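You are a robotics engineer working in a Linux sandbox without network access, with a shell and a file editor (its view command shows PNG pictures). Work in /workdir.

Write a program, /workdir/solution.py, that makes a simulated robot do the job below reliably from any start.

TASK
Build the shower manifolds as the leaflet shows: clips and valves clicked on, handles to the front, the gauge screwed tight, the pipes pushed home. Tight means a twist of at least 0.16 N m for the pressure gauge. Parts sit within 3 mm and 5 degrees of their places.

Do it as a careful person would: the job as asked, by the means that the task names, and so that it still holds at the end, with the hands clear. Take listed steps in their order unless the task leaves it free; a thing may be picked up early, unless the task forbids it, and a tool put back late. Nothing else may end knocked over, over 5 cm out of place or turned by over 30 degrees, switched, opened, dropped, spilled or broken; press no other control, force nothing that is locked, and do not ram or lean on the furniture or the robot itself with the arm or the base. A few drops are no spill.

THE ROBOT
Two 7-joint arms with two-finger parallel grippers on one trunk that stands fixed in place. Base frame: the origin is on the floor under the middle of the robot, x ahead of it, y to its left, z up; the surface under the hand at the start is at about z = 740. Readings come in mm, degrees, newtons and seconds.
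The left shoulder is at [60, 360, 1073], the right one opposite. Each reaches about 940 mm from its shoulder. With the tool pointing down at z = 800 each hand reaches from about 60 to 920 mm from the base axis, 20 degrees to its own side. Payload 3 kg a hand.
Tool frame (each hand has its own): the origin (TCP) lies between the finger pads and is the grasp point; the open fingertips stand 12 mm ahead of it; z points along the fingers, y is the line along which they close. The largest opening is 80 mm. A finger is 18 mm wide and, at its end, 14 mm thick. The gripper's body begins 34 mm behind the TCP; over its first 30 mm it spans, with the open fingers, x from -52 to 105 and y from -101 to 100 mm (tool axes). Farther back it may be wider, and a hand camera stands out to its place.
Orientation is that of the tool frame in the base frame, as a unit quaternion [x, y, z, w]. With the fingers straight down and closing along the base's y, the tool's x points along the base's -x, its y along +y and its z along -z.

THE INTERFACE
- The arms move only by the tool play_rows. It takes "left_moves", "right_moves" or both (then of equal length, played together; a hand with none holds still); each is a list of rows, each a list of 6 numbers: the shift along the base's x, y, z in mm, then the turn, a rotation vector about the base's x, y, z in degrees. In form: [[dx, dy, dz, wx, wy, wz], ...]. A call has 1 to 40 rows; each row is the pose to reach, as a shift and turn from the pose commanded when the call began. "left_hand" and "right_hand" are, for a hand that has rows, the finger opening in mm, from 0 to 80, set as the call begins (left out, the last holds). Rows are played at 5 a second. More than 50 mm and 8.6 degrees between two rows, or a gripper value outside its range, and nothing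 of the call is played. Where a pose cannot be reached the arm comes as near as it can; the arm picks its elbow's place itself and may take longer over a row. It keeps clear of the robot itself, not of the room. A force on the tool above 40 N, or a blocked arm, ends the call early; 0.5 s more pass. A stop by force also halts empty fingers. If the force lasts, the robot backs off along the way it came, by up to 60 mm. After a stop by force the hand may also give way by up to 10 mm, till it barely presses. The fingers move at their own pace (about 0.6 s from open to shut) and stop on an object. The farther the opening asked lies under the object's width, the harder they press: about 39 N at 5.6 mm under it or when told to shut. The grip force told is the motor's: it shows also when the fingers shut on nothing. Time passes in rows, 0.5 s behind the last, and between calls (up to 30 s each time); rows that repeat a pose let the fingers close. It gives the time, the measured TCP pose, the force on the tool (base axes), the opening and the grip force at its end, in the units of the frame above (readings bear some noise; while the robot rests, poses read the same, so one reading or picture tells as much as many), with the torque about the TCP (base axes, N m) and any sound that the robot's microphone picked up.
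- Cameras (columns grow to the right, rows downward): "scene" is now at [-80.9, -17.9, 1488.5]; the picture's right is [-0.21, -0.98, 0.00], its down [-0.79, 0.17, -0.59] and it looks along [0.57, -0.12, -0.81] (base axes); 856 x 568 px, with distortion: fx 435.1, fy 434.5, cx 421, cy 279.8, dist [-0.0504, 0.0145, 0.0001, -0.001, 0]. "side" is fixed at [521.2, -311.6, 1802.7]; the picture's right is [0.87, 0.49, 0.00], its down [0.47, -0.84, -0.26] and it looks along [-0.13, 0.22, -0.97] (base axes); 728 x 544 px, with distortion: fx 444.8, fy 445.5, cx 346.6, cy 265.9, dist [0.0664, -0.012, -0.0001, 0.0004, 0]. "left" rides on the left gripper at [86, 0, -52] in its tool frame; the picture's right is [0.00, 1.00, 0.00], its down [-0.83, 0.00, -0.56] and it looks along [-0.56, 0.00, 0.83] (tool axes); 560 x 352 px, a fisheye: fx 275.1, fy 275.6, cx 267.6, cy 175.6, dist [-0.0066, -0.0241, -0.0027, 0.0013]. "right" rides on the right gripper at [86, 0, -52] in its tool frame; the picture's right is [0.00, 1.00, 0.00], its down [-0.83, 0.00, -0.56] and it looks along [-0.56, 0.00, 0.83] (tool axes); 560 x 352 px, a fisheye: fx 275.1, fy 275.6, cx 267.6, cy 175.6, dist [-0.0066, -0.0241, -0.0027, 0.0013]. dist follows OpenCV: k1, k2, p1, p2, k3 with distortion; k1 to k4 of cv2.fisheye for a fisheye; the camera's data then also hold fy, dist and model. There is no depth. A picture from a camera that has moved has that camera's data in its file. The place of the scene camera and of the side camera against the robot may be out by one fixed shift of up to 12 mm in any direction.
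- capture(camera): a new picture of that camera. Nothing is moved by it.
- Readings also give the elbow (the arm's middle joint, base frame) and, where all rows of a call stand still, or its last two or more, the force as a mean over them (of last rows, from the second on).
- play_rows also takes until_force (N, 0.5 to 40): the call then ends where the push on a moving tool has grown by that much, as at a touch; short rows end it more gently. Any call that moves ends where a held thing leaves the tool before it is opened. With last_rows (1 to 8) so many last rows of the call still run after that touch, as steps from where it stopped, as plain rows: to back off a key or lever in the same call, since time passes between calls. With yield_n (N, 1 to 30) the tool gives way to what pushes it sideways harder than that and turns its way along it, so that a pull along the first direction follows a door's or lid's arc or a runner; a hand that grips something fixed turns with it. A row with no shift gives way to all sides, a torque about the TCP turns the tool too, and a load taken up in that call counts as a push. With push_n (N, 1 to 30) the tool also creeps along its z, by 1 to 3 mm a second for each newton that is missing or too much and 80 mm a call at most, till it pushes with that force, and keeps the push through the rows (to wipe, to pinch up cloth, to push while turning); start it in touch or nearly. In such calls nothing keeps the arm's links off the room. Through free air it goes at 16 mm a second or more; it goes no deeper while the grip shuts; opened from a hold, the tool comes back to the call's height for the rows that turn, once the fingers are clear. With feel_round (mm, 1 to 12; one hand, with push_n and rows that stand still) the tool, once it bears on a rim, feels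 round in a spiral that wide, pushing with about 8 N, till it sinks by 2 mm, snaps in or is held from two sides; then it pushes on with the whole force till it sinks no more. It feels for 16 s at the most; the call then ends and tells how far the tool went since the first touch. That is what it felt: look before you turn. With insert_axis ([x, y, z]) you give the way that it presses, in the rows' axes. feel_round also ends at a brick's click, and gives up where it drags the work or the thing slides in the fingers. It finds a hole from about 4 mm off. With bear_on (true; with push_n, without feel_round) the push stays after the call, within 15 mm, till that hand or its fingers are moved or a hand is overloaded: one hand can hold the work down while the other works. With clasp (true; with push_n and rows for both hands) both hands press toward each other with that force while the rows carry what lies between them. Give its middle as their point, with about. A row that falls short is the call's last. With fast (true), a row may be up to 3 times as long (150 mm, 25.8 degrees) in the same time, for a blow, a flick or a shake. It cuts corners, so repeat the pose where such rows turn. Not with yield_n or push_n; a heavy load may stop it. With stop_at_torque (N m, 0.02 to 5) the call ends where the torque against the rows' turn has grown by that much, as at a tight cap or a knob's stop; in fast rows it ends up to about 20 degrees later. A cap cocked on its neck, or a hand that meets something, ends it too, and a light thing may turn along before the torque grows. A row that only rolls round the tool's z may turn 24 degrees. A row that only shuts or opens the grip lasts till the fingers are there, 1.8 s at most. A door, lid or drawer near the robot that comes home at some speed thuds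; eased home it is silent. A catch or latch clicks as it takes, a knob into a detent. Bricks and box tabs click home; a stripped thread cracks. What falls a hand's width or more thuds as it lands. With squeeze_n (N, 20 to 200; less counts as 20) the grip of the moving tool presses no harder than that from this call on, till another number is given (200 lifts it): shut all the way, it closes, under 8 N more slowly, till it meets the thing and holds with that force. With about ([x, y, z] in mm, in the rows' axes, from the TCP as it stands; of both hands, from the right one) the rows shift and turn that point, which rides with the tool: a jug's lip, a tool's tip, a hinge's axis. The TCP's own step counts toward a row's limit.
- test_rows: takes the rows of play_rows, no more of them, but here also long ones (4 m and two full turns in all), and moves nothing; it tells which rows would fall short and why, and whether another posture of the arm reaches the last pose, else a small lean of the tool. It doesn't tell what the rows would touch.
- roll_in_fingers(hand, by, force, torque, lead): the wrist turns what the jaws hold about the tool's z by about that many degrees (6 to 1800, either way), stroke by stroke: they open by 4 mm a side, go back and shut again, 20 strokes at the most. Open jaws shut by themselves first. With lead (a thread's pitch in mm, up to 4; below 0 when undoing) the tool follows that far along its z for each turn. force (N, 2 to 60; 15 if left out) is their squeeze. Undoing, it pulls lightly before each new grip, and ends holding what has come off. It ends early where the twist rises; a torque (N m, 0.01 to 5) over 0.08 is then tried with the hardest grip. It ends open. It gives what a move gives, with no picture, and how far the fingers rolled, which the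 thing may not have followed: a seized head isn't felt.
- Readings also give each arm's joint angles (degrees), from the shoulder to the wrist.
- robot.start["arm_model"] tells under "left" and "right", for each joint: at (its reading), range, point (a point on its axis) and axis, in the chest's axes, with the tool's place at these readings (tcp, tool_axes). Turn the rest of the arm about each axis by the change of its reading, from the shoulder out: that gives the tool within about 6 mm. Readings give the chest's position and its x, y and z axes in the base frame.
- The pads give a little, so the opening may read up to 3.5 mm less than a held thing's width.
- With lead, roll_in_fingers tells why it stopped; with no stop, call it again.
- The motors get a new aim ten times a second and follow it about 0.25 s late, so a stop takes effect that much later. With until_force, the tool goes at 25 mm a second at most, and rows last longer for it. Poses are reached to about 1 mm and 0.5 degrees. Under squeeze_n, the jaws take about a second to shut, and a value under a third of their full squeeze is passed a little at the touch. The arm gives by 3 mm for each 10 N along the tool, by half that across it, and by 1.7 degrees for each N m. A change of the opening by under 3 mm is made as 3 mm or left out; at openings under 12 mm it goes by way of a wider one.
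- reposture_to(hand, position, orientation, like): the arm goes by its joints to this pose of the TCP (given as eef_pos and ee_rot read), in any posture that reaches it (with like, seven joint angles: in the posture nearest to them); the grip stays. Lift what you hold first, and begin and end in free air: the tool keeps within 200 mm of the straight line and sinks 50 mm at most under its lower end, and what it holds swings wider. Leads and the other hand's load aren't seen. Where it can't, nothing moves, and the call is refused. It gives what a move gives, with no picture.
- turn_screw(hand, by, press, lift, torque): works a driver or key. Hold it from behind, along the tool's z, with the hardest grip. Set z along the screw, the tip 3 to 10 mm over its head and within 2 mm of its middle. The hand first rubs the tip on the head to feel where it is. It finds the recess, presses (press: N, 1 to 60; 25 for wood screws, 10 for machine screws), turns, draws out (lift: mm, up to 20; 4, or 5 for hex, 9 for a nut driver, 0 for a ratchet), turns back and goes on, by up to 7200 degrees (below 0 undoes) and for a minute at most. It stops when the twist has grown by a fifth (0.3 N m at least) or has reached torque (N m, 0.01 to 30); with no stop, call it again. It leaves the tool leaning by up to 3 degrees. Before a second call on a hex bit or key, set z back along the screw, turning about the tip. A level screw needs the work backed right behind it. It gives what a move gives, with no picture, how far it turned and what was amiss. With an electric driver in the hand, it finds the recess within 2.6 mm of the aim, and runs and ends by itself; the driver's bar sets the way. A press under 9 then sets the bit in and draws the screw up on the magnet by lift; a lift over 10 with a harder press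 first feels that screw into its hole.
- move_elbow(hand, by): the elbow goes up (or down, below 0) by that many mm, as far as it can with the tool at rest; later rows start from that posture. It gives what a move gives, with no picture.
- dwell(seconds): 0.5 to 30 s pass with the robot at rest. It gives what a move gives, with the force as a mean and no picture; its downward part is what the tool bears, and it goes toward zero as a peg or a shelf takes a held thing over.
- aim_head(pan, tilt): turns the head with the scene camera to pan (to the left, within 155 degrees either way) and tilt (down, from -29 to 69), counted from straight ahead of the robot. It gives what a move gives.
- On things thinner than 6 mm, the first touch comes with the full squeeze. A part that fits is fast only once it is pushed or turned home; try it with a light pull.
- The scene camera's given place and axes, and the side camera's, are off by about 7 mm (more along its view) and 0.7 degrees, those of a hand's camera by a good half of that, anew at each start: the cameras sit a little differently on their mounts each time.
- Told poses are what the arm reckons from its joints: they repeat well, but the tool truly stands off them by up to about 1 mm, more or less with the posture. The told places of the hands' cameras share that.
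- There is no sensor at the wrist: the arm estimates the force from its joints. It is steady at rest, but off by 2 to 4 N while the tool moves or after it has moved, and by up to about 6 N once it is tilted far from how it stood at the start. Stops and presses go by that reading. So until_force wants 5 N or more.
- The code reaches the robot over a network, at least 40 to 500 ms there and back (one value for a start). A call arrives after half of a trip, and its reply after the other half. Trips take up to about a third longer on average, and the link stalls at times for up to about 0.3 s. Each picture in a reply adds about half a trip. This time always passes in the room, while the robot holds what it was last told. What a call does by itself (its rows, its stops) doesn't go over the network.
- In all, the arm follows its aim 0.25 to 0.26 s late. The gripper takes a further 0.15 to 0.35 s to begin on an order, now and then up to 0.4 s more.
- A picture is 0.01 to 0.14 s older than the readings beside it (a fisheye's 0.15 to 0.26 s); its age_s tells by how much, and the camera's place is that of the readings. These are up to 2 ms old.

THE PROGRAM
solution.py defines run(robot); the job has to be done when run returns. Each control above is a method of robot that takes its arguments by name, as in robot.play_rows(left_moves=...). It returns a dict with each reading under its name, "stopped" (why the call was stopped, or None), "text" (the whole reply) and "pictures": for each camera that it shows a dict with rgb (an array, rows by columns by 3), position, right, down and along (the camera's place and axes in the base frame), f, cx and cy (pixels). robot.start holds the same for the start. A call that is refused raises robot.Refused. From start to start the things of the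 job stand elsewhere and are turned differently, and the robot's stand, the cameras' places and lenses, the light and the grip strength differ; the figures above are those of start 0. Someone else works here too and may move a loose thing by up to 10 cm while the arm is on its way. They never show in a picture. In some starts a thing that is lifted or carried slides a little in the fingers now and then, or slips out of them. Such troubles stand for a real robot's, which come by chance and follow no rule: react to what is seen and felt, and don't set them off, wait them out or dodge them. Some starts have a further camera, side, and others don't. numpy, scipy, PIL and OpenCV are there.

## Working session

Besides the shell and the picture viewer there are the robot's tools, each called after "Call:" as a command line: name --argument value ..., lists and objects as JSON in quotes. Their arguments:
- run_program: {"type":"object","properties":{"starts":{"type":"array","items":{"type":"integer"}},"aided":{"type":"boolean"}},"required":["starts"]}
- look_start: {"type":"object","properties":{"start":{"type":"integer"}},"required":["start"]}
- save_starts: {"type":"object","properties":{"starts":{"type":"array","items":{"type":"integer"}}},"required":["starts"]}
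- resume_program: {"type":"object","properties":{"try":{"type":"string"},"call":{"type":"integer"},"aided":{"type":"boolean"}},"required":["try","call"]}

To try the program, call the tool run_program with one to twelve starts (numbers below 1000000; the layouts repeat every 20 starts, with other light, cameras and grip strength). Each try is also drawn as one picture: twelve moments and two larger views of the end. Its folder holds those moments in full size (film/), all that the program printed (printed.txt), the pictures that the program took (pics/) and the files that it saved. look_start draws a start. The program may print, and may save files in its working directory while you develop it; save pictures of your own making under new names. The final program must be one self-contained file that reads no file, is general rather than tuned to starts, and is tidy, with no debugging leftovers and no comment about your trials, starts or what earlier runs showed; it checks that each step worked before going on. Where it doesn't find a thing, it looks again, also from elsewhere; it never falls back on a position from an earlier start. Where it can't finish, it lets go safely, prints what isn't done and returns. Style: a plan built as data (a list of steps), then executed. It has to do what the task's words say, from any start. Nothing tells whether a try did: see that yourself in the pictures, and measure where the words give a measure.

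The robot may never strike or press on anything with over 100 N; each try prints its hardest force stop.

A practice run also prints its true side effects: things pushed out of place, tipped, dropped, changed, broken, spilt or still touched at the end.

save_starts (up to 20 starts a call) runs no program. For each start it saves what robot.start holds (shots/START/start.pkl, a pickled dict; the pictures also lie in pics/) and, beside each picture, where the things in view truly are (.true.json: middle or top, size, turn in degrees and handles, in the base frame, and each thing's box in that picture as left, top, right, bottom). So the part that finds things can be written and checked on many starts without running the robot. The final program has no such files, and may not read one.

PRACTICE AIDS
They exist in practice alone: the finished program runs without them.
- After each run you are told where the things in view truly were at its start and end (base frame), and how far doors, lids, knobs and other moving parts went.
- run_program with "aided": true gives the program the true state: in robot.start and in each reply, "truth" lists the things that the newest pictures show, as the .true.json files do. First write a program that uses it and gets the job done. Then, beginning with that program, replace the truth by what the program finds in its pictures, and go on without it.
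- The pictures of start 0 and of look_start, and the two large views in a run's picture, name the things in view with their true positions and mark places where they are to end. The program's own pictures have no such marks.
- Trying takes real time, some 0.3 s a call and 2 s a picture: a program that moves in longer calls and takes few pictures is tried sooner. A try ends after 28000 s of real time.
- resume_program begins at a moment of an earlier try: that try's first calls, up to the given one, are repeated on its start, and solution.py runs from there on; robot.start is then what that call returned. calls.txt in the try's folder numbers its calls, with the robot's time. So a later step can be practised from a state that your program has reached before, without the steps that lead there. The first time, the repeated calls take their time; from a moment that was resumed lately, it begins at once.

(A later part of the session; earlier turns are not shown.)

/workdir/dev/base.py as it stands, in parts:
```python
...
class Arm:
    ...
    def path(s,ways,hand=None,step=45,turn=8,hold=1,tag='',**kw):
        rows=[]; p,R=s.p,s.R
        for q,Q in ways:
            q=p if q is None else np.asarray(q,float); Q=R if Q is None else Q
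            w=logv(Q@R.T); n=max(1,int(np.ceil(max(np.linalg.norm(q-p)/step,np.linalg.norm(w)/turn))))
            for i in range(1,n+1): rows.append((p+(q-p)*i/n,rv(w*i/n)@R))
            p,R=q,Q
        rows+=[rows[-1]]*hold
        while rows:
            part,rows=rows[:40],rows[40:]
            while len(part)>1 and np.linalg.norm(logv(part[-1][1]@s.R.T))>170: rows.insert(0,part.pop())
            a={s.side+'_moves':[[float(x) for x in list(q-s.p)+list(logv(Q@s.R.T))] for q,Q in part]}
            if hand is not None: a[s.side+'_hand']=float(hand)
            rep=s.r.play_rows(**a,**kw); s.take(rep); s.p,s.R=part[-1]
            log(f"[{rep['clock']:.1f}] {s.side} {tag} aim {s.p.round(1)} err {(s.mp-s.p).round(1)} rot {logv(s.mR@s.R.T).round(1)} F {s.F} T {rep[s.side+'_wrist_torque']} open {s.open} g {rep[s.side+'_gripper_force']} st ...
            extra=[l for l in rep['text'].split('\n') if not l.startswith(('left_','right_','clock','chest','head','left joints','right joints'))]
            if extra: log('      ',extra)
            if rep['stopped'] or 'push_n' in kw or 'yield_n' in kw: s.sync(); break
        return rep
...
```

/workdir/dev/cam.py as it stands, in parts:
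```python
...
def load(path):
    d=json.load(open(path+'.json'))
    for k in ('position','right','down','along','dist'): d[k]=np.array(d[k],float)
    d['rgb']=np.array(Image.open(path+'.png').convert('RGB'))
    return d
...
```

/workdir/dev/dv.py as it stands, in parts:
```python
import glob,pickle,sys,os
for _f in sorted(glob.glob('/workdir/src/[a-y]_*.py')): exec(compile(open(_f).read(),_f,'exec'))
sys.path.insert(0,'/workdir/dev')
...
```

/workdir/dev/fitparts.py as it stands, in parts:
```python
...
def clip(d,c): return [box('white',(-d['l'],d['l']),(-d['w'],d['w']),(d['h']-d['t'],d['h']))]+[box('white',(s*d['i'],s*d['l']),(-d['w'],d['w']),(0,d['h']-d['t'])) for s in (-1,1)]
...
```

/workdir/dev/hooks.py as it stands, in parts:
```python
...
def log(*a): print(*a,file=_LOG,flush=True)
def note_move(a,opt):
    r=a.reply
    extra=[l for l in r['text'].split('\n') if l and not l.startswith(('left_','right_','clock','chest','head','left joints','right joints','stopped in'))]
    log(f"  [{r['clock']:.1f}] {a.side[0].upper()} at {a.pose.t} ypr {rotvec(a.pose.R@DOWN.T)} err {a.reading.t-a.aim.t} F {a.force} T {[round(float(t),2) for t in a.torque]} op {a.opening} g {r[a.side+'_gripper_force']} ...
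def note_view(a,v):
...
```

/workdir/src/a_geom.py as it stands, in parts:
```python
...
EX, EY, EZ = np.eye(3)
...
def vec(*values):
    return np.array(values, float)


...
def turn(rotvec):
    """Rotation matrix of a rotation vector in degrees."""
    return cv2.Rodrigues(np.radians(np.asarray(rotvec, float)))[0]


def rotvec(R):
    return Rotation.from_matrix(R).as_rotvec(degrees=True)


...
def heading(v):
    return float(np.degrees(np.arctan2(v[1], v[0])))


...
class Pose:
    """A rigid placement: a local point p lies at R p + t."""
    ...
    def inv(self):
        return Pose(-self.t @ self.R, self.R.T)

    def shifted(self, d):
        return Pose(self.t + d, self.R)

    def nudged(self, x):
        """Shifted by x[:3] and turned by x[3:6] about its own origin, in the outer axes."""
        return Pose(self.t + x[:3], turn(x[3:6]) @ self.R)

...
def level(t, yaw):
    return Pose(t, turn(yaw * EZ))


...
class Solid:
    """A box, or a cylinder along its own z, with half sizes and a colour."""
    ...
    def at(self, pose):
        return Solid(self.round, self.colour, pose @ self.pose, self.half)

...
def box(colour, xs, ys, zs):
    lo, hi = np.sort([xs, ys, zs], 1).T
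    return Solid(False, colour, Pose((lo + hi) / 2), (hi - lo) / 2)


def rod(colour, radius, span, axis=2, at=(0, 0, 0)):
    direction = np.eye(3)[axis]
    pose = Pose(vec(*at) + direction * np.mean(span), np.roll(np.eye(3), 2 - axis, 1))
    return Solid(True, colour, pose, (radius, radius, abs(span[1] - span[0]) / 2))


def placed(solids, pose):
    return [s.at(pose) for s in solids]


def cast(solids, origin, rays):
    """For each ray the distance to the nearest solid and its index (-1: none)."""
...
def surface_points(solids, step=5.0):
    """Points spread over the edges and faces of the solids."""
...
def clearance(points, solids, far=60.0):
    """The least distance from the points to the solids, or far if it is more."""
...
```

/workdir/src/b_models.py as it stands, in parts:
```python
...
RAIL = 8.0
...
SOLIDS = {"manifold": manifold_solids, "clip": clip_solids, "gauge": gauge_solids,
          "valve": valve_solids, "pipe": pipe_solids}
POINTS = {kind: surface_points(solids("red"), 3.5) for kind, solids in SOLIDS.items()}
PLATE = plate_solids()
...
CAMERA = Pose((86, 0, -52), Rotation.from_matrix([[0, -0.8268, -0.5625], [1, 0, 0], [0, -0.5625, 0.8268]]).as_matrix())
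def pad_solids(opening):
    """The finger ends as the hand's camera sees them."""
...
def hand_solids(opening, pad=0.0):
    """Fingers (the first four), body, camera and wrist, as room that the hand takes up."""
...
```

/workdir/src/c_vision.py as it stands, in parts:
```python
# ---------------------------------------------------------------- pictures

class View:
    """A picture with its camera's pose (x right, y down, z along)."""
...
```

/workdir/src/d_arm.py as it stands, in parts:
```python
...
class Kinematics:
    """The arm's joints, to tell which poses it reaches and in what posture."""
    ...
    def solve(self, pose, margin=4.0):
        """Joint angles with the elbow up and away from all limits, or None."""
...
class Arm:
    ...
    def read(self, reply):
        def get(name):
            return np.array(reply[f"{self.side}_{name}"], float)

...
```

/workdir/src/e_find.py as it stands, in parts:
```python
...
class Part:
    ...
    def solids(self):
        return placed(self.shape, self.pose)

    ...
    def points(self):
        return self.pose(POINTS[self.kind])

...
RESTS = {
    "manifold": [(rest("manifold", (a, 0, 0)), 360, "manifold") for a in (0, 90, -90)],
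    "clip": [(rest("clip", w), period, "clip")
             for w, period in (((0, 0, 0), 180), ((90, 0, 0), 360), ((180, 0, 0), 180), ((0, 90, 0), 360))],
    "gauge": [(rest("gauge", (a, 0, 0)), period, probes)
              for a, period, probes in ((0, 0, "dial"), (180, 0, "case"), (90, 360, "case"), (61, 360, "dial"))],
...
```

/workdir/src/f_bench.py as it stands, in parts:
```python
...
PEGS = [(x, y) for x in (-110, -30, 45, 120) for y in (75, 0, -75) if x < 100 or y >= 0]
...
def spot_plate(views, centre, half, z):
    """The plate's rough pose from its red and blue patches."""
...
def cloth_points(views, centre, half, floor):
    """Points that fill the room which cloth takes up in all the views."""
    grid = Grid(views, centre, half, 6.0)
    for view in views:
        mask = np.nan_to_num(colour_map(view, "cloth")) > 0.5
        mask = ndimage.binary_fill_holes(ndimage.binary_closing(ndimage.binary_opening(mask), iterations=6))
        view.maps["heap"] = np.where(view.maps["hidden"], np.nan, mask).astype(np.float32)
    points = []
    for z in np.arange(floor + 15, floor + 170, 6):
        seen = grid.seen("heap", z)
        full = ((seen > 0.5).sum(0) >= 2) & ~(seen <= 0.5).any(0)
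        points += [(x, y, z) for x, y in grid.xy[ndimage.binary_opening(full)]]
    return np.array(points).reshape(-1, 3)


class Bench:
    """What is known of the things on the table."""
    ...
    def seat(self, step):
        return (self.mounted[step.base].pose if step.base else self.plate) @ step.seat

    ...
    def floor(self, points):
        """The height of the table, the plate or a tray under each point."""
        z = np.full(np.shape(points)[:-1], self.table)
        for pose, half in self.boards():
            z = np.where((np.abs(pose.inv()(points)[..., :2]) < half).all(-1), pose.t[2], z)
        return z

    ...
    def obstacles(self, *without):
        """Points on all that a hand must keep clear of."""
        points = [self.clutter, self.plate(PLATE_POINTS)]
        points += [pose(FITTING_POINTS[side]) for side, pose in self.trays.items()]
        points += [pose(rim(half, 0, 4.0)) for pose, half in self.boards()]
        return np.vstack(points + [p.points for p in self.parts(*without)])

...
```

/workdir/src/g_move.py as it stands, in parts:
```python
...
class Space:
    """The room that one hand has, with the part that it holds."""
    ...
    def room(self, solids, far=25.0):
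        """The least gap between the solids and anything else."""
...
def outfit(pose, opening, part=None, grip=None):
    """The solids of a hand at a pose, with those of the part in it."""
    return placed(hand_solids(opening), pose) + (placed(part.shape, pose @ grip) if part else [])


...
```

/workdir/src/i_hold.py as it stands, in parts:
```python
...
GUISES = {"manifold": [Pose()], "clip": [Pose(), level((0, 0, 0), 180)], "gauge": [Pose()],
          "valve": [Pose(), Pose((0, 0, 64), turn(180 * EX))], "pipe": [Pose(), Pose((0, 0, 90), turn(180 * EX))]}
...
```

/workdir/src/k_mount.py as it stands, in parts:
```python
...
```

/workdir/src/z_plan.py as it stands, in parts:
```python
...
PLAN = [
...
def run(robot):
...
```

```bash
    def aside(self, seats=None, avoid=None):
        """A way to move the part from where it rests to a free spot."""
        kind, pose = self.part.kind, self.part.pose
        holds = resting_holds(kind, pose, self.bench) + MOUNTING_HOLDS[kind]
        return self.put_aside(self.best([Stance(a, pose, h) for a in self.crew.arms.values() for h in holds], 3), seats, avoid)


def making_room(crew, parts, seats):
    """A way to shift one of the parts, or else a neighbour that hems it in, so that it can be mounted afterwards."""
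    for part in parts:
        way = Planner(crew, part).aside(seats)
        if way:
            return way
    pairs = [(np.linalg.norm((other.middle - part.middle)[:2]), part, other)
             for part in parts for other in crew.bench.loose if other is not part]
    pairs = [pair[1:] for pair in sorted(pairs, key=lambda pair: pair[0]) if pair[0] < 140]
    freeing = (pair for pair in pairs if Planner(crew, *pair).to_seat(pair[0].pose, seats))
    for candidates in (freeing, pairs):
        for part, other in candidates:
            way = Planner(crew, other).aside(avoid=part.middle)
            if way:
                return way
    raise Lost(f"no hand can get at a {parts[0]}", parts[0].middle)


EOF
cat > src/j_handle.py <<'EOF'
# ---------------------------------------------------------------- taking and holding

def hover(part, tool):
    """The tool's pose, raised till the fingertips are well over the part."""
    return raised(tool, max(part.points[:, 2].max() + 26, tool.t[2] + 30))


def close_in(arm, part, approach, tool):
    """Brings the open fingers round the part."""
    if arm.move(approach, tool, step=8, until_force=9) and arm.pose.gap(tool)[0] > 3:
        arm.withdraw(approach.t - arm.pose.t)
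        raise Lost(f"the fingers met something on their way to the {part}", part.middle)


def pick(crew, part, stance):
    """Looks closely at a loose part and lifts it."""
    (arm, part.pose, hold), bench = stance, crew.bench
    crew.travel(arm, hover(part, part.pose @ hold.tool), opening=hold.opening)
    views = [arm.look()]
    pose, share = refine(part, views, bench.solids(part), shift=3, lift=0.4, lean=0.4, spin=3)
    log("  pick", part, round(share, 2), pose(MIDDLE[part.kind]) - part.middle, rotvec(pose.R @ part.pose.R.T), "hold", hold.tool.t, rotvec(hold.tool.R), round(hold.cost))  #DEV
    if share < (0.35 if part.confirmed else 0.55):
        crew.forget(part)
        raise Lost(f"the {part} is not where it was", part.middle)
    part.pose, tool = pose, pose @ hold.tool
    for other in bench.loose:
        near = other is not part and np.linalg.norm(other.middle - part.middle) < 130
        if near and not other.confirmed and is_gone(other, views, bench.solids(other)):
            crew.forget(other)
            raise Lost(f"a {other} is not where it was", other.middle)
    if Space(bench, bench.obstacles(part)).room(outfit(tool, hold.opening), ENOUGH) < 0:
        raise Trouble(f"the {part} lies too close to something for that grip")
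    close_in(arm, part, hover(part, tool), tool)
    arm.take(part, hold)
    crew.forget(part)
    if arm.move(tool.shifted(32 * EZ), step=12) not in (None, "short"):
        arm.release()
        arm.withdraw(50 * EZ)
        raise Lost(f"the {part} did not come up", part.middle)


def check_grip(arm, view, others):
    """Finds from the picture how the part sits in the fingers. Tells whether it has slid."""
    part = arm.part

    def fitted(start, play, spans):
        def grip(x):
            return Pose().nudged(x[:6]) @ start @ level((0, 0, 0), x[6])

        sigma = (play, 0.2 * arm.doubt, play, 0.15, play * 0.8, 0.4, 4.0 * (part.kind == "valve"))
        x, share, count, _ = fit(lambda x: [(view.pose, placed(part.shape, view.tool @ grip(x)))], sigma, [view], others, spans)
        return share * min(1.0, count / 30), grip(x)

    best = fitted(arm.grip, 0.6 * arm.doubt, (10, 6, 3, 2))
    log("  grip", round(best[0], 2), best[1].t - arm.grip.t, rotvec(best[1].R @ arm.grip.R.T))  #DEV
    starts = [arm.grip]
    if best[0] < 0.6:
        starts += [arm.grip.nudged(np.zeros(6)).shifted(vec(x, 0, z)) for x, z in ((0, 8), (0, 16), (8, 0), (-8, 0), (0, -8))]
        starts += [Pose(R=turn(tilt * EY)) @ arm.grip for tilt in (-30, -15, 15, 30)]
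    slid = max((fitted(start, 6.0, (18, 12, 7, 4, 2)) for start in starts), key=lambda found: found[0])
    distance, turned = slid[1].gap(best[1])
    log("  loose", round(slid[0], 2), slid[1].t - arm.grip.t, rotvec(slid[1].R @ arm.grip.R.T))  #DEV
    if slid[0] > best[0] + 0.05 and (distance > 2 or turned > 2.5):
        best = slid
    distance, turned = best[1].gap(arm.grip)
    arm.grip, arm.doubt = best[1], 1.0
    return distance > 5 or turned > 6


def hand_over(crew, giver, stance, meeting):
    """The other hand takes the part over in the air."""
    (taker, _, hold), part = stance, giver.part
    crew.travel(giver, meeting @ giver.grip.inv())
    if check_grip(giver, giver.look(), []):
        giver.move(meeting @ giver.grip.inv(), step=15)
    part.pose = giver.goal @ giver.grip
    crew.travel(taker, backed(part.pose @ hold.tool, 45), opening=hold.opening)
    hand = outfit(giver.goal, giver.opening)
    pose, share = refine(part, [taker.look()], placed(hand_solids(giver.opening, 1.5), giver.goal),
                         shift=2, lift=2, lean=2, spin=2, spans=(12, 7, 4, 2))
    log("  meet", round(share, 2), part.pose.inv()(pose.t), rotvec(part.pose.R.T @ pose.R))  #DEV
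    if share < 0.35:
        raise Trouble(f"the {taker.side} hand does not see the {part} in the other")
    part.pose, tool = pose, pose @ hold.tool
    if clearance(surface_points(outfit(tool, hold.opening)), hand, ENOUGH) < 0:
        raise Trouble(f"the {part} has slid too far to be handed over")
    close_in(taker, part, backed(tool, 35), tool)
    taker.take(part, hold, doubt=2.5)
    giver.release()
    giver.withdraw(-60 * giver.goal.R[:, 2])


def set_down(crew, arm, pose):
    """Puts the held part down gently."""
    part = arm.part
    crew.travel(arm, (pose @ arm.grip.inv()).shifted(32 * EZ))
    check_grip(arm, arm.look(), crew.bench.solids())
    tool = pose @ arm.grip.inv()
    arm.move(tool.shifted(22 * EZ), tool.shifted(-5 * EZ), step=4, until_force=6)
    arm.release()
    part.pose, part.confirmed = pose, False
    crew.bench.loose.append(part)
    arm.withdraw(45 * EZ)


def put_away(crew, arm):
    """Frees the hand of what it holds."""
    hold = Hold(arm.grip.inv(), arm.hold.width)
    arm.part.pose = arm.pose @ arm.grip
    way = Planner(crew, arm.part).put_aside([(0.0, Stance(arm, arm.part.pose, hold))])
    if way is None:
        raise Trouble(f"there is no place to put the {arm.part} down")
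    set_down(crew, arm, way.end.pose)


def fetch(crew, step):
    """Gets a part for the step into a hand, held as it is mounted. Gives the stance in which that is done."""
    seats = [crew.bench.seat(step) @ guise for guise in upright_guises(step.sort[0])]
    for _ in range(6):
        parts = [part for part in crew.bench.loose if part.sort == step.sort]
        if not parts:
            raise Lost(f"no part for the {step.name} is in sight", seats[0].t)
        planners = [Planner(crew, part) for part in parts]
        ways = [way for p in planners if (way := p.direct(p.part.pose, seats))]
        ways = ways or [way for p in planners if (way := p.handed_on(p.part.pose, seats))]
        way = min(ways, key=lambda w: w.cost) if ways else making_room(crew, parts, seats)
        log("  way", "mount" if ways else "ASIDE", way.part, round(way.cost), way.start.arm.side, way.end.arm.side, way.part.middle, way.end.pose.t, way.meeting and way.meeting.t)  #DEV
        pick(crew, way.part, way.start)
        if way.meeting:
            hand_over(crew, way.start.arm, way.end, way.meeting)
        if ways:
            return way.end
        set_down(crew, way.start.arm, way.end.pose)
    raise Trouble(f"no part for the {step.name} can be got at")


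EOF
cat > src/k_mount.py <<'EOF'
# ---------------------------------------------------------------- mounting

# How a part goes on: the height over its seat at which it meets the mouth, the push that sends it home, whether it clicks.
Joint = namedtuple("Joint", "mouth push clicks")
JOINTS = {"manifold": Joint(23, 0, False), "clip": Joint(13, 22, True), "gauge": Joint(10.9, 0, False),
          "valve": Joint(20, 26, True), "pipe": Joint(22, 18, False)}
STIFFNESS = 1.6
THREAD_PITCH = 1.5
TIGHT = 0.35
CHECK_VIEWS = ((200, 0, 10), (200, 70, 10))
FINAL_VIEWS = ((280, 0, 5), (280, 60, 5), (280, -45, 5))


def find_seat(bench, step, views, others):
    """The step's seat as the views show the thing that carries it, and the share of that thing's borders that show."""
    base = bench.mounted.get(step.base)
    solids = base.solids if base else placed(PLATE, bench.plate)
    rest_of_them = [s for part in bench.parts(base) for s in part.solids] + (placed(PLATE[2:], bench.plate) if base else [])
    seat = bench.seat(step)

    def moved(x):
        return seat.nudged(vec(*x[:3], 0, 0, x[3]))

    def model(x):
        return [(view.pose, placed(solids, moved(x) @ seat.inv())) for view in views]

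    x, share, count, _ = fit(model, (1.5, 1.5, 0.3, 0.15), views, rest_of_them + others, spans=(9, 5, 3, 2))
    log("  base", round(share, 2), count, x)  #DEV
    return moved(x), share


def line_up(crew, arm, step, guise):
    """Brings the held part over its seat. Gives the tool's pose at which it is home."""
    bench, part = crew.bench, arm.part
    for _ in range(3):
        crew.travel(arm, (bench.seat(step) @ guise @ arm.grip.inv()).shifted(33 * EZ))
        view = arm.look()
        slid = check_grip(arm, view, bench.solids())
        seat, share = find_seat(bench, step, [view], placed(part.shape, view.tool @ arm.grip))
        tool = seat @ guise @ arm.grip.inv()
        if share < 0.3:
            raise Lost(f"the seat of the {step.name} is not as it was", seat.t)
        if tool.R[2, 2] > -0.8 or Space(bench, bench.obstacles()).room(outfit(tool, arm.opening + 6), ENOUGH) < 0:
            raise Trouble(f"the {part} has slid too far in the fingers")
        if not slid:
            break
    return tool


def enter(arm, tool, joint):
    """Lowers the held part into its mouth, feeling for it where it meets the rim. Tells whether it went in."""
    def is_in():
        return arm.pose.t[2] - tool.t[2] < joint.mouth - 2.2

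    arm.move(tool.shifted(27 * EZ), tool.shifted(-5 * EZ), step=3, until_force=7)
    log("  touch", round(arm.pose.t[2] - tool.t[2], 1))  #DEV
    if is_in():
        return True
    arm.move(push_n=11, feel_round=3, insert_axis=[0, 0, -1], rest=3)
    went_in = is_in()
    log("  felt", arm.pose.t - tool.t)  #DEV
    arm.move(arm.goal.shifted(10 / STIFFNESS * EZ), step=3)
    arm.aim = arm.reading
    return went_in


def push(arm, force, travel):
    """Pushes straight down with the force; what is pushed may go down by that travel."""
    arm.move(arm.goal.shifted(-(travel + force / STIFFNESS + 5) * EZ), step=2, until_force=force, rest=0)


def screw_tight(arm):
    """Starts the thread under a light push, then turns on until a fresh grip meets the full twist at once."""
    arm.move(*[arm.goal.nudged(vec(0, 0, 0, 0, 0, -yaw)) for yaw in (90, 180)], swing=16, push_n=6)
    arm.part = None
    for _ in range(6):
        arm.read(arm.robot.roll_in_fingers(hand=arm.side, by=1800, force=15, torque=TIGHT, lead=THREAD_PITCH))
        arm.aim = arm.reading
        note_move(arm, "roll")  #DEV
        if "twist" in (arm.reply["stopped"] or "") and abs(arm.reply["fingers rolled"]) < 60:
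            return True
    return False


def press_on(crew, part):
    """Presses a part home with the shut fingertips. Tells whether it clicked."""
    top = POINTS[part.kind][:, 2].max()
    holds = from_above((0, 0, top + 12), 0, range(0, 360, 30))
    stances = Planner(crew, part).best([Stance(arm, part.pose, hold) for arm in crew.arms.values() for hold in holds])
    if not stances:
        raise Trouble(f"no hand can press on the {part}")
    arm, pose, hold = stances[0][1]
    tool, clicks = pose @ hold.tool, arm.clicks
    crew.travel(arm, tool.shifted(25 * EZ), opening=0)
    arm.move(tool.shifted(-9 * EZ), step=3, until_force=7)
    push(arm, JOINTS[part.kind].push + 4, 6)
    arm.withdraw(45 * EZ)
    return arm, arm.clicks > clicks


def adjust(crew, part, pose):
    """Grips a mounted part and slides or turns it to the pose."""
    holds = MOUNTING_HOLDS[part.kind]
    if part.kind == "manifold":
        holds = from_above((-140, 0, 14), 21.8, (0, 180))
    stances = Planner(crew, part).best([Stance(arm, part.pose, hold) for arm in crew.arms.values() for hold in holds])
    if not stances:
        raise Trouble(f"no hand can set the {part} right")
    arm, _, hold = stances[0][1]
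    tool = part.pose @ hold.tool
    crew.travel(arm, hover(part, tool), opening=hold.opening)
    arm.look()
    close_in(arm, part, hover(part, tool), tool)
    arm.take(part, hold)
    arm.move(pose @ hold.tool, step=1, swing=1.5, rest=2, until_force=18)
    arm.release()
    arm.withdraw(hover(part, tool).t - tool.t)
    part.pose = pose
    return arm


def measure(crew, part, views):
    """How a mounted part sits: its pose against its seat, and the share of its borders that show."""
    bench = crew.bench
    seat, _ = find_seat(bench, part.step, views, [])
    spin = 0 if part.kind in FREE_TURNING else 4
    pose, share = refine(part, views, bench.solids(part), shift=2.5, lift=4, lean=1.5, spin=spin, spans=(9, 5, 3, 2))
    off = min((seat.inv() @ pose @ guise for guise in GUISES[part.kind]), key=lambda p: p.gap(Pose())[1])
    log("  sits", part.step.name, round(share, 2), off.t, rotvec(off.R))  #DEV
    return off, share


def fault(part, off):
    """What is wrong with a part that sits like this, or None."""
    sideways, yaw = np.hypot(*off.t[:2]), 0 if part.kind in FREE_TURNING else abs(heading(off.R[:, 0]))
    if sideways > 6 or off.t[2] > JOINTS[part.kind].mouth - 3 or angle(off.R[:, 2], EZ) > (2.5 if part.kind == "manifold" else 7):
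        return "off"
    if off.t[2] > 3 and part.kind != "manifold":
        return "high"
    if (part.kind == "manifold" and abs(off.t[0]) > 1.8) or (part.kind == "valve" and yaw > 3.2):
        return "askew"
    return None


def confirm(crew, part, views, home=True):
    """Checks in the views that the part sits in its place, and mends what it can."""
    bench, step = crew.bench, part.step
    for _ in range(4):
        off, share = measure(crew, part, views)
        if share < 0.5 or fault(part, off):
            views = crew.look_round(crew.nearest(part.middle), part.middle, CHECK_VIEWS) or views
            off, share = measure(crew, part, views)
        wrong, seat = fault(part, off), bench.seat(step)
        if share < 0.35 or wrong == "off" or (wrong and part.kind == "gauge"):
            crew.forget(part)
            raise Lost(f"the {step.name} does not sit in its place", seat.t)
        if wrong is None and home:
            part.pose = seat @ Pose((off.t[0], 0, 0)) if part.kind == "manifold" else seat
            return
        if wrong == "askew":
            part.pose = seat @ level((off.t[0] * (part.kind == "manifold"), 0, 0), heading(off.R[:, 0]) * (part.kind == "valve"))
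            arm = adjust(crew, part, seat)
        else:
            arm, home = press_on(crew, part)[0], True
        views = [arm.look()]
    print(f"not sure: the {step.name} could not be set quite right")


def mount(crew, step):
    """Fetches a part, puts it on its seat and checks it."""
    bench, joint = crew.bench, JOINTS[step.sort[0]]
    if step.name in bench.mounted:
        part = bench.mounted[step.name]
        return confirm(crew, part, crew.look_round(crew.nearest(part.middle), part.middle, CHECK_VIEWS), not joint.clicks)
    arm, pose, _ = fetch(crew, step)
    part, clicks, guise = arm.part, arm.clicks, bench.seat(step).inv() @ pose
    for _ in range(3):
        tool = line_up(crew, arm, step, guise)
        if enter(arm, tool, joint):
            break
        arm.withdraw((tool.t[2] + 33 - arm.pose.t[2]) * EZ)
    else:
        raise Trouble(f"the {part} does not go onto its seat")
    if joint.push:
        push(arm, joint.push, arm.pose.t[2] - tool.t[2])
        log("  pushed", round(arm.pose.t[2] - tool.t[2], 1), arm.clicks - clicks)  #DEV
    tight = part.kind != "gauge" or screw_tight(arm)
    arm.release()
    arm.withdraw(45 * EZ)
    if not tight:
        raise Lost("the gauge does not come tight", tool.t)
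    part.pose, part.step, bench.mounted[step.name] = bench.seat(step), step, part
    confirm(crew, part, [arm.look()], arm.clicks > clicks or not joint.clicks)


def inspect(crew, _step):
    """Looks the whole work over once more."""
    bench = crew.bench
    views = crew.look_round(crew.nearest(bench.plate.t), bench.plate((0, 0, 60)), FINAL_VIEWS)
    for part in list(bench.mounted.values()):
        off, share = measure(crew, part, views)
        if share < 0.35 or fault(part, off):
            confirm(crew, part, views)


def recover(crew, trouble):
    """Empties the hands and finds the parts again after a trouble."""
    if crew.sought:
        crew.failed.append(crew.sought)
    for arm in crew.arms.values():
        if arm.part:
            put_away(crew, arm)
    if isinstance(trouble, Lost):
        take_stock(crew, trouble.where)


def clear_hands(crew, _step):
    for arm in crew.arms.values():
        if arm.part:
            put_away(crew, arm)
    for arm in crew.arms.values():
        crew.park(arm)


EOF
cat > src/z_plan.py <<'EOF'
# ---------------------------------------------------------------- the plan

class Step:
    """One thing to do; for a part to mount also its sort, the step that it sits on (None: the plate) and its seat there."""

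    def __init__(self, action, name, sort=None, base=None, seat=None):
        self.action, self.name, self.sort, self.base, self.seat = action, name, sort, base, seat


ROWS = {"red": "hot", "blue": "cold"}
PORTS = [("red", 1), ("red", 2), ("blue", 1), ("blue", 2), ("blue", 3)]

PLAN = [
    Step(survey, "survey"),
    *[Step(mount, f"{row} manifold", ("manifold", colour), None, level((ROW_X[colour], 0, SEAT_Z), -90))
      for colour, row in ROWS.items()],
    *[Step(mount, f"{row} {end} clip", ("clip", "white"), None, Pose((ROW_X[colour], y, SEAT_Z + 0.8)))
      for end, y in zip(("left", "right"), CRADLE_Y) for colour, row in reversed(ROWS.items())],
    Step(mount, "gauge", ("gauge", "black"), "hot manifold", Pose((PITCH, 0, PORT_Z + 1.1))),
    *[Step(mount, f"{colour} valve {n}", ("valve", colour), f"{ROWS[colour]} manifold", level(((n - 2) * PITCH, 0, PORT_Z), 90))
      for colour, n in PORTS],
    *[Step(mount, f"{colour} pipe {n}", ("pipe", colour), f"{colour} valve {n}", Pose((0, 0, 42.5))) for colour, n in PORTS],
    Step(inspect, "final check"),
    Step(clear_hands, "clearing the hands"),
]
ATTEMPTS = 5


def run(robot):
    crew, failures, trouble = Crew(robot), Counter(), None
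    crew = dev_start(robot)  #DEV

    def remaining():
        return [step for step in PLAN if step.name not in crew.done]

    while remaining() and max(failures.values(), default=0) < ATTEMPTS:
        step = remaining()[0]
        try:
            if trouble is None:
                dev_step(crew, step)  #DEV
                step.action(crew, step)
                crew.done.add(step.name)
            elif step.action is not survey:
                recover(crew, trouble)
            trouble = None
        except (Trouble, robot.Refused) as error:
            print(f"{step.name}: {error}")
            log("!! TROUBLE", step.name, error)  #DEV
            failures[step.name] += 1
            trouble = error
    if remaining():
        print("not done:", ", ".join(step.name for step in remaining()))
        try:
            if crew.bench:
                clear_hands(crew, None)
        except (Trouble, robot.Refused) as error:
            print(f"the hands are not clear: {error}")
EOF
python3 - <<'EOF'
s=open('/workdir/dev/hooks.py').read()
s=s[:s.index('def _freeze')]+'''def _freeze(o,memo):
    if isinstance(o,_Count): return ('R',)
    if type(o).__name__=='Step': return ('S',o.name)
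    if type(o).__name__ in globals() and hasattr(o,'__dict__') and globals()[type(o).__name__] is type(o):
        if id(o) in memo: return ('M',id(o))
        memo[id(o)]=o
        return ('O',id(o),type(o).__name__,{k:_freeze(v,memo) for k,v in o.__dict__.items() if k not in('reply','views','truth')})
    if isinstance(o,list): return ('L',[_freeze(v,memo) for v in o])
    if isinstance(o,tuple): return ('T',[_freeze(v,memo) for v in o])
    if isinstance(o,dict): return ('D',[(_freeze(k,memo),_freeze(v,memo)) for k,v in o.items()])
    return ('V',o)
def _thaw(f,memo,robot):
    t=f[0]
    if t=='R': return robot
    if t=='S': return next(s for s in PLAN if s.name==f[1])
    if t=='M': return memo[f[1]]
    if t=='O':
        o=memo[f[1]]=object.__new__(globals()[f[2]])
        for k,v in f[3].items(): o.__dict__[k]=_thaw(v,memo,robot)
        return o
    if t=='L': return [_thaw(v,memo,robot) for v in f[1]]
    if t=='T': return tuple(_thaw(v,memo,robot) for v in f[1])
    if t=='D': return {_thaw(k,memo,robot):_thaw(v,memo,robot) for k,v in f[1]}
    return f[1]
def checkpoint(crew,name):
    import zlib
    n=crew.robot.n; log(f'== checkpoint {name} call {n} picture {_N[0]} real {_tm.time()-_T0:.0f} cpu {_tm.process_time():.0f}')
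    open(f'ck_{name}.bin','wb').write(zlib.compress(_pk.dumps((n,_N[0],_freeze(crew,{})))))
_RESUME=None; _T0=_tm.time(); _CK=[0]; _STOP=None
def resumed(robot):
    if not _RESUME: return None
    import zlib,base64
    n,_N[0],f=_pk.loads(zlib.decompress(base64.b64decode(_RESUME))); robot.n=n
    crew=_thaw(f,{},robot)
    for a in crew.arms.values():
        a.reply={'clock':0}
        if f'{a.side}_eef_pos' in robot.start: a.read(robot.start)
    return crew
def dev_start(robot):
    robot=_Count(robot); return resumed(robot) or Crew(robot)
class _Halt(BaseException): pass
def dev_step(crew,step):
    if _STOP and step.name==_STOP: crew.done|={s.name for s in PLAN}; step.action=lambda *a:None
    _CK[0]+=1; checkpoint(crew,f"{_CK[0]}"); log('##',step.name)
'''
open('/workdir/dev/hooks.py','w').write(s)
EOF
cat > dev/mk.sh <<'EOF'
#!/bin/bash
# mk.sh [experiment|-] [run checkpoint]: dev build;  STOP='step name' ends before that step
cd /workdir
{ cat src/[a-y]_*.py; cat dev/hooks.py; cat src/z_*.py; if [ -n "$1" ] && [ "$1" != "-" ]; then cat dev/$1.py; fi
if [ -n "$STOP" ]; then echo "_STOP='$STOP'"; fi
if [ -n "$2" ]; then echo "_RESUME='$(base64 -w0 runs/$2/ck_$3.bin)'"; grep "checkpoint $3 " runs/$2/log.txt >&2; fi; } > solution.py
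python3 -m py_compile solution.py && wc -l solution.py
EOF
dev/mk.sh -; python3 -c "
import time;t=time.time()
import os; os.chdir('/tmp'); exec(open('/workdir/solution.py').read()); print(time.time()-t,{k:len(v) for k,v in MOUNTING_HOLDS.items()},[s.name for s in PLAN]); print([(round(heading(h.tool.R[:,1])),round(h.cost)) for h in MOUNTING_HOLDS['valve'] if abs(h.tool.R[2,2])>.99]); print({k:[round(h.cost) for h in v[:8]] for k,v in MOUNTING_HOLDS.items()})"
```

```text
1974 solution.py
0.5634913444519043 {'manifold': 6, 'clip': 8, 'gauge': 24, 'valve': 60, 'pipe': 96} ['survey', 'hot manifold', 'cold manifold', 'cold left clip', 'hot left clip', 'cold right clip', 'hot right clip', 'gauge', 'red valve 1', 'red valve 2', 'blue valve 1', 'blue valve 2', 'blue valve 3', 'red pipe 1', 'red pipe 2', 'blue pipe 1', 'blue pipe 2', 'blue pipe 3', 'final check', 'clearing the hands']
[(90, 0), (105, 0), (120, 0), (135, 11), (-135, 11), (-120, 0), (-105, 0), (-90, 0), (-75, 0), (-60, 0), (-45, 11), (45, 11), (60, 0), (75, 0)]
{'manifold': [0, 24, 10, 0, 10, 34], 'clip': [0, 12, 12, 24, 0, 12, 12, 24], 'gauge': [0, 0, 0, 0, 0, 0, 0, 0], 'valve': [0, 12, 12, 24, 0, 12, 12, 24], 'pipe': [0, 12, 12, 24, 0, 12, 12, 24]}
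```

```bash
cd /workdir; cat > dev/stub.py <<'EOF'
"""offline stand-in: python3 dev/stub.py LAYOUT [seed] [troubles]"""
import sys,os,json,glob,pickle,time
n=int(sys.argv[1]); seed=int(sys.argv[2]) if len(sys.argv)>2 else 0; TR=float(sys.argv[3]) if len(sys.argv)>3 else 0
d=f'/tmp/stub/{n}_{seed}'; os.makedirs(d,exist_ok=True); os.chdir(d)
for f in glob.glob('*.pkl'): os.remove(f)
for f in sorted(glob.glob('/workdir/src/[a-y]_*.py'))+['/workdir/dev/hooks.py','/workdir/src/z_plan.py']: exec(compile(open(f).read(),f,'exec'))
cv2.setNumThreads(1)
rng=np.random.default_rng(seed+100*n)
RGB=dict(red=(140,35,35),blue=(45,65,130),brass=(150,115,35),copper=(165,90,55),white=(205,205,205),grey=(130,135,140),black=(25,25,28),wood=(175,145,100),hole=(20,15,20),cloth=(170,85,45),unseen=(120,100,50),hand=(150,150,152))
def recol(S,c): return [Solid(s.round,c if s.colour=='unseen' else s.colour,s.pose,s.half) for s in S]
class Refused(Exception): pass
class Sim:
    Refused=Refused
    def __init__(s):
        st=s.start=pickle.load(open(f'/workdir/shots/{n}/start.pkl','rb'))
        T={}
        for f in glob.glob(f'/workdir/shots/{n}/pics/*.true.json'):
            for t in json.load(open(f))['things']: T[(t['name'],tuple(t['centre']))]=t
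        T=list(T.values()); g=lambda k:[t for t in T if k in t['name']]
        p=g('pipe')[0]; yaw=p['yaw']+90; R=turn(yaw*EZ); c=np.mean([t['centre'] for t in g('blue pipe')],0)-R@vec(45,0,45)
        right=Pose(c,R); h=g('hot man')[0]; R=turn(h['yaw']*EZ); left=Pose(vec(*h['centre'])-R@vec(-7,75.5,33),R)
        plate,_=spot_plate([View(st['pictures']['scene'])],(500,-50),(350,550),746)
        plate=level((*((left.t+right.t)/2+plate.R@vec(17,5,0))[:2]*0.3+0.7*plate.t[:2],746),heading(plate.R[:,0]))
        b=s.b=Bench(plate); b.trays=dict(left=left,right=right); s.snapped=set()
        for t in T:
            k=next(k for k in SOLIDS if k in t['name']); col='white' if k=='clip' else 'red' if t['name'][:3] in('hot','red') else 'blue'
            if t['tilt']<20: R=turn((t['yaw']+(0 if k=='manifold' else 90))*EZ)
            elif k=='clip': R=turn((t['yaw']+90)*EZ)@RESTS[k][1][0].R
            else: R=turn((t['yaw']+180)*EZ)@RESTS[k][1][0].R
            P=POINTS[k]; q=Part(k,col,Pose(vec(*t['centre'])-R@((P.min(0)+P.max(0))/2),R)); q.pose.t[2]+=(757.4 if k=='manifold' else 752)-q.points[:,2].min(); b.loose.append(q)
        b.loose.append(Part('gauge','black',Pose(right((-30,-75,0)))))
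        s.fixed=[box('wood',(-165,165),(-115,115),(-12,0)).at(p) for p in (left,right)]+placed([box("wood",(x-5,x+5),(-30,105),(0,RAIL)) for x in(-56,84)],left)+placed([rod("wood",5.5,(0,13),2,(x,y,0)) for x,y in PEGS],right)+recol(placed(PLATE,plate),'grey')
        heap=[rod('cloth',r,(-12,z),2,(265,-70,0)).at(left) for r,z in((62,45),(40,70))]; s.fixed+=heap; b.clutter=surface_points(heap,8)
        s.kin={k:Kinematics(st,k) for k in('left','right')}
        for k in s.kin.values(): k.range[2]=(-45,45)
        s.pose={k:Pose(st[k+'_eef_pos'],Rotation.from_quat(st[k+'_ee_rot']).as_matrix()) for k in s.kin}
        s.q={k:np.array(st[k+'_joint angles']) for k in s.kin}; s.op={k:80.0 for k in s.kin}; s.held={k:None for k in s.kin}
        s.mount={k:Pose().nudged(rng.normal(size=6)*vec(2,2,2,.2,.2,.2)) for k in s.kin}; s.clock=0; s.heard=False; s.rays={}; s.hits=set(); s.calls=0
    def reply(s,stopped=None,**kw):
        s.calls+=1; r=dict(stopped=stopped,text='heard: snap' if s.heard else '',clock=s.clock,pictures={},**kw); s.heard=False
        for k,p in s.pose.items():
            r.update({k+'_eef_pos':p.t+rng.normal(size=3)*.2,k+'_ee_rot':Rotation.from_matrix(p.R).as_quat(),k+'_force':[0,0,0],k+'_wrist_torque':[0,0,0],k+'_joint angles':s.q[k],k+'_opening':round(s.op[k],1),k+'_gripper_force':0})
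        return r
    def capture(s,camera):
        s.clock+=.3; pic=dict(s.start['pictures'][camera])
        if camera!='scene':
            told=s.pose[camera]@CAMERA; pic.update(position=told.t,right=told.R[:,0],down=told.R[:,1],along=told.R[:,2]); v=View(pic,s.mount[camera]); H,W=v.rgb.shape[:2]
            if camera not in s.rays: s.rays[camera]=v.rays(np.stack(np.meshgrid(np.arange(W),np.arange(H)),-1).reshape(-1,2))@v.pose.R
            rays=s.rays[camera]@v.pose.R.T; o='left' if camera=='right' else 'right'
            S=s.fixed+[x for p in s.b.loose for x in p.solids]+recol(placed(pad_solids(s.op[camera]),s.pose[camera]),'hand')+recol(placed(hand_solids(s.op[camera])[4:5],s.pose[camera]),'hand')+recol(placed(hand_solids(s.op[o]),s.pose[o]),'hand')
            S=[x for x in S if (x.pose.t-v.pose.t)@v.pose.R[:,2]>-np.linalg.norm(x.half)]
            idx=cast(S,v.pose.t,rays)[1]; pal=np.array([RGB[x.colour] for x in S]+[(100,80,72)],np.float32)
            pic['rgb']=np.clip(cv2.GaussianBlur(pal[idx].reshape(H,W,3),(0,0),.8)+rng.normal(size=(H,W,3))*2,0,255).astype(np.uint8)
        r=s.reply(); r['pictures']={camera:pic}; return r
    def aim_head(s,**k): return s.reply()
    def rows(s,kw):
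        k='left' if 'left_moves' in kw else 'right'; assert 1<=len(kw[k+'_moves'])<=40
        return k,[s.pose[k].nudged(np.array(r,float)) for r in kw[k+'_moves']]
    def test_rows(s,**kw):
        k,P=s.rows(kw); q=s.q[k]
        for p in P:
            q2=s.kin[k].solve(p,1.0)
            if q2 is None or abs(q2[6]-q[6])>120: return dict(text='falls short')
            q=q2
        return dict(text='ok')
    def reposture_to(s,hand,position,orientation,like):
        p=Pose(position,Rotation.from_quat(orientation).as_matrix()); q=s.kin[hand].solve(p,1.0)
        if q is None: raise Refused('no')
        s.put(hand,p); s.q[hand]=q; s.clock+=4; return s.reply()
    def put(s,k,p):
        s.pose[k]=p
        if s.held[k]: s.held[k][0].pose=p@s.held[k][1]
    def seat_of(s,part,pose):
        for st in PLAN:
            if st.sort==part.sort and (not st.base or st.base in s.b.mounted):
                off=min((s.b.seat(st).inv()@pose@g for g in GUISES[part.kind]),key=lambda p:p.gap(Pose())[1])
                if np.hypot(*off.t[:2])<7 and -5<off.t[2]<32 and off.R[2,2]>.98: return st,off
        return None,None
    def blocked(s,k,p,force):
        if s.held[k]:
            part,g=s.held[k][:2]; pose=p@g
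            if pose.t[2]>=part.pose.t[2]: return False
            st,off=s.seat_of(part,pose)
            if st:
                h=off.t[2]; e=abs(off.t[1]) if part.kind=='manifold' else np.hypot(*off.t[:2]); m=JOINTS[part.kind].mouth
                if h<m and s.seat_of(part,part.pose)[1] is not None and s.seat_of(part,part.pose)[1].t[2]>=m and e>.9: return True
                need={'valve':20 if h<5 else 8 if h<13 else 0,'clip':15 if h<1.3 else 0,'gauge':99 if h<7 else 0}.get(part.kind,0)
                if need>force or h<-.3: return True
                if need>=15 and part not in s.snapped: s.snapped.add(part); s.heard=True
                return False
            P=pose(POINTS[part.kind]); return (P[:,2]-s.b.floor(P)).min()<0
        if s.op[k]<3:
            for part in s.b.mounted.values():
                top=part.pose((0,0,POINTS[part.kind][:,2].max())); tip=p((0,0,12))
                if np.hypot(*(top-tip)[:2])<8 and tip[2]<top[2] and part.kind!='manifold' and top[2]-tip[2]<6:
                    st,off=s.seat_of(part,part.pose)
                    if force>=20 and part not in s.snapped: part.pose=part.pose.shifted(-off.t[2]*EZ); s.snapped.add(part); s.heard=True
                    return True
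        return False
    def collide(s,k):
        o='left' if k=='right' else 'right'; mine=s.held[k] and s.held[k][0]
        hand=outfit(s.pose[k],s.op[k]); things=[(str(p),p.points) for p in s.b.loose if p is not mine and np.linalg.norm(p.middle-s.pose[k].t)<330]+[('fixed',s.b.obstacles(*s.b.loose))]
        if np.linalg.norm(s.pose[o].t-s.pose[k].t)<300: things.append(('hand',surface_points(outfit(s.pose[o],s.op[o]),8)))
        free=mine and not s.seat_of(mine,mine.pose)[0]
        for name,P in things:
            gap=Space(s.b,P).room(hand,2)
            if free and name!='hand': gap=min(gap,clearance(P,mine.solids,2)+3)
            if gap<-.7 and not(s.op[k]<3 and gap>-5) and (name,s.calls) not in s.hits: s.hits.add((name,s.calls)); log('!! COLLISION',k,name,round(gap,1),s.pose[k].t); print('COLLISION',k,name,round(gap,1))
    def fall(s,part,scatter):
        if scatter:
            for _ in range(200):
                r=RESTS[part.kind][0 if part.kind=='manifold' else rng.integers(len(RESTS[part.kind])) if part.kind in('clip','gauge') else 1][0]
                xy=part.middle+rng.normal(size=3)*scatter*(1+_/50); z=float(s.b.floor(xy)); pose=level((*xy[:2],z),rng.uniform(0,360))@r; P=pose(POINTS[part.kind])
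                if s.b.floor(P).max()<=z and clearance(P,s.b.solids(part)+s.fixed[2:15]+s.fixed[-2:],5)>3: part.pose=pose; return
        P=part.points; part.pose=part.pose.shifted(-(P[:,2]-s.b.floor(P)).min()*EZ)
    def grip(s,k,w):
        o='left' if k=='right' else 'right'
        if s.held[k] and w>s.op[k]:
            part=s.held[k][0]; s.held[k]=None
            if not(s.held[o] and s.held[o][0] is part):
                st,off=s.seat_of(part,part.pose)
                if st and off.t[2]<JOINTS[part.kind].mouth-1:
                    z=0 if part in s.snapped or part.kind in('manifold','pipe') else 1.3 if part.kind=='clip' else off.t[2]
                    part.pose=s.b.seat(st)@level((off.t[0]*(part.kind=='manifold'),0,z),heading(off.R[:,0])*(part.kind=='valve')); s.b.mounted[st.name]=part
                else: s.fall(part,0)
        if not s.held[k] and w<s.op[k]:
            for part in s.b.loose:
                P=s.pose[k].inv()(part.points); P=P[(abs(P[:,0])<9)&(P[:,2]>-7)&(P[:,2]<10)&(abs(P[:,1])<s.op[k]/2+1)]
                if len(P) and np.ptp(P[:,1])>w:
                    part.pose=part.pose.shifted(-s.pose[k].R[:,1]*(P[:,1].min()+P[:,1].max())/2); s.held[k]=[part,s.pose[k].inv()@part.pose]; s.op[k]=np.ptp(P[:,1])-.4; return
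        if not s.held[k]: s.op[k]=w
    def play_rows(s,**kw):
        k,P=s.rows(kw); s.clock+=1.1; force=kw.get('until_force') or kw.get('push_n') or 40; o='left' if k=='right' else 'right'
        if k+'_hand' in kw: s.grip(k,kw[k+'_hand'])
        if 'feel_round' in kw:
            st,off=s.seat_of(s.held[k][0],s.held[k][0].pose)
            if st and np.hypot(*off.t[:2])<4: s.put(k,s.pose[k].shifted(-s.b.seat(st).R@vec(*off.t[:2],0))); P=[s.pose[k].shifted(-z*EZ) for z in range(1,30)]
        if TR and not s.held[k] and len(P)>5 and s.clock>110 and rng.random()<TR*.04:
            c=[p for p in s.b.loose if p not in s.b.mounted.values() and p.kind!='manifold' and not(s.held[o] and s.held[o][0] is p)]
            if c:
                part=min(c,key=lambda p:np.linalg.norm(p.middle-P[-1].t))
                for _ in range(50):
                    pose=part.pose.nudged(vec(*rng.uniform(-70,70,2),0,0,0,rng.uniform(-30,30))); Q=pose(POINTS[part.kind])
                    if np.ptp(s.b.floor(Q))==0 and clearance(Q,s.b.solids(part)+s.fixed[2:15]+s.fixed[-2:],5)>4: part.pose=pose; s.fall(part,0); log('!! MOVED',part,part.middle); print('MOVED',part); break
        last=s.pose[k]
        for p in P:
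            d,a=p.gap(last); assert d<=50 and (a<=8.6 or (a<=24 and d<1)),(d,a); s.clock+=.2
            q=s.kin[k].solve(p,1.0)
            if q is None: log('!! SHORT'); return s.reply()
            s.q[k]=q; m=int(d/(.4 if force<40 else 14))+1
            for i in range(1,m+1):
                pi=last.nudged(np.concatenate([p.t-last.t,rotvec(p.R@last.R.T)])*i/m)
                if s.blocked(k,pi,force): return s.reply('force' if 'push_n' not in kw else None)
                s.put(k,pi)
            if d>.5 or a>.5: s.collide(k)
            last=p
            if TR and s.held[k] and not s.held[o] and d>20:
                u=rng.random()
                if u<TR*.006: x=vec(rng.normal()*2,0,rng.uniform(1,5),0,rng.normal()*5,0); s.held[k][1]=Pose().nudged(x)@s.held[k][1]; log('!! SLID',x); print('SLID',s.held[k][0])
                elif u<TR*.009: part=s.held[k][0]; s.held[k]=None; s.op[k]=0; s.fall(part,40); log('!! DROPPED',part,part.middle,part.pose.R[2]); print('DROPPED',part,part.pose.R[2]); return s.reply('left the tool')
        return s.reply()
    def roll_in_fingers(s,hand,**kw):
        s.grip(hand,0); part=s.held[hand][0]; st,off=s.seat_of(part,part.pose); dz=min(off.t[2],4); s.put(hand,s.pose[hand].shifted(-dz*EZ)); s.grip(hand,74); s.clock+=10+15*dz
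        return s.reply('the twist rose' if dz<4 else None,**{'fingers rolled':dz*240})
class B2(Bench):
    def parts(s,*w): return [p for p in s.loose if p not in w]
sim=Sim(); sim.b.__class__=B2; t0=time.time()
_nv=note_view
if not os.environ.get('PICS'): note_view=lambda a,v:None
run(sim)
bad=[st.name for st in PLAN if st.sort and (st.name not in sim.b.mounted or (JOINTS[st.sort[0]].clicks and sim.b.mounted[st.name] not in sim.snapped))]
L=open('log.txt').read()
print(f'layout {n} seed {seed}: bad {bad} sim {sim.clock:.0f} calls {sim.calls} real {time.time()-t0:.0f} aside {L.count("way ASIDE")} meet {L.count("  meet ")} felt {L.count("  felt")} repost {L.count("reposture")}')
EOF
export OMP_NUM_THREADS=1 OPENBLAS_NUM_THREADS=1; (timeout 560 python3 dev/stub.py 10 2>&1 | tail -20) & (timeout 560 python3 dev/stub.py 7 2>&1 | tail -20); wait
```

```text
layout 10 seed 0: bad [] sim 613 calls 257 real 35 aside 0 meet 0 felt 0 repost 2
blue valve 3: the right arm does not reach
layout 7 seed 0: bad [] sim 750 calls 312 real 46 aside 2 meet 5 felt 0 repost 0
```

```bash
cd /workdir; cat > dev/all.sh <<'EOF'
#!/bin/bash
# all.sh seed troubles layouts...
export OMP_NUM_THREADS=1 OPENBLAS_NUM_THREADS=1; s=$1; t=$2; shift; shift
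printf '%s\n' "$@" | xargs -P2 -I{} sh -c "timeout 400 python3 /workdir/dev/stub.py {} $s $t 2>&1 | tail -${TAIL:-8} | cut -c1-200 > /tmp/stub_out_{}; cat /tmp/stub_out_{}"
EOF
chmod +x dev/all.sh; dev/all.sh 0 0 0 1 2 3 4 5 6 8 9 11 12 13 14 15 16 17 18 19
```

```text
layout 1 seed 0: bad [] sim 624 calls 261 real 36 aside 0 meet 1 felt 0 repost 0
layout 0 seed 0: bad [] sim 629 calls 263 real 36 aside 0 meet 1 felt 0 repost 0
blue valve 3: the right arm does not reach
blue valve 3: the right arm stopped on its way (short)
blue valve 3: the right arm stopped on its way (short)
blue valve 3: the right arm stopped on its way (short)
blue valve 3: the right arm stopped on its way (short)
not done: blue valve 3, red pipe 1, red pipe 2, blue pipe 1, blue pipe 2, blue pipe 3, final check, clearing the hands
layout 3 seed 0: bad ['blue valve 3', 'red pipe 1', 'red pipe 2', 'blue pipe 1', 'blue pipe 2', 'blue pipe 3'] sim 522 calls 202 real 28 aside 0 meet 1 felt 0 repost 5
layout 2 seed 0: bad [] sim 666 calls 281 real 37 aside 1 meet 2 felt 0 repost 0
layout 4 seed 0: bad [] sim 694 calls 294 real 41 aside 2 meet 2 felt 0 repost 0
layout 5 seed 0: bad [] sim 675 calls 281 real 36 aside 0 meet 3 felt 0 repost 0
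layout 6 seed 0: bad [] sim 678 calls 285 real 38 aside 1 meet 2 felt 0 repost 1
layout 8 seed 0: bad [] sim 651 calls 272 real 37 aside 0 meet 2 felt 0 repost 0
layout 11 seed 0: bad [] sim 621 calls 261 real 35 aside 0 meet 1 felt 0 repost 0
layout 9 seed 0: bad [] sim 651 calls 273 real 39 aside 1 meet 1 felt 0 repost 0
layout 12 seed 0: bad [] sim 603 calls 253 real 35 aside 0 meet 0 felt 0 repost 0
layout 13 seed 0: bad [] sim 644 calls 273 real 38 aside 1 meet 1 felt 0 repost 0
layout 14 seed 0: bad [] sim 637 calls 271 real 37 aside 1 meet 1 felt 0 repost 0
layout 15 seed 0: bad [] sim 721 calls 301 real 41 aside 2 meet 3 felt 0 repost 0
layout 16 seed 0: bad [] sim 649 calls 273 real 38 aside 1 meet 1 felt 0 repost 0
layout 17 seed 0: bad [] sim 667 calls 281 real 38 aside 1 meet 2 felt 0 repost 0
layout 18 seed 0: bad [] sim 662 calls 283 real 39 aside 2 meet 1 felt 0 repost 0
layout 19 seed 0: bad [] sim 655 calls 274 real 36 aside 1 meet 1 felt 0 repost 0
```

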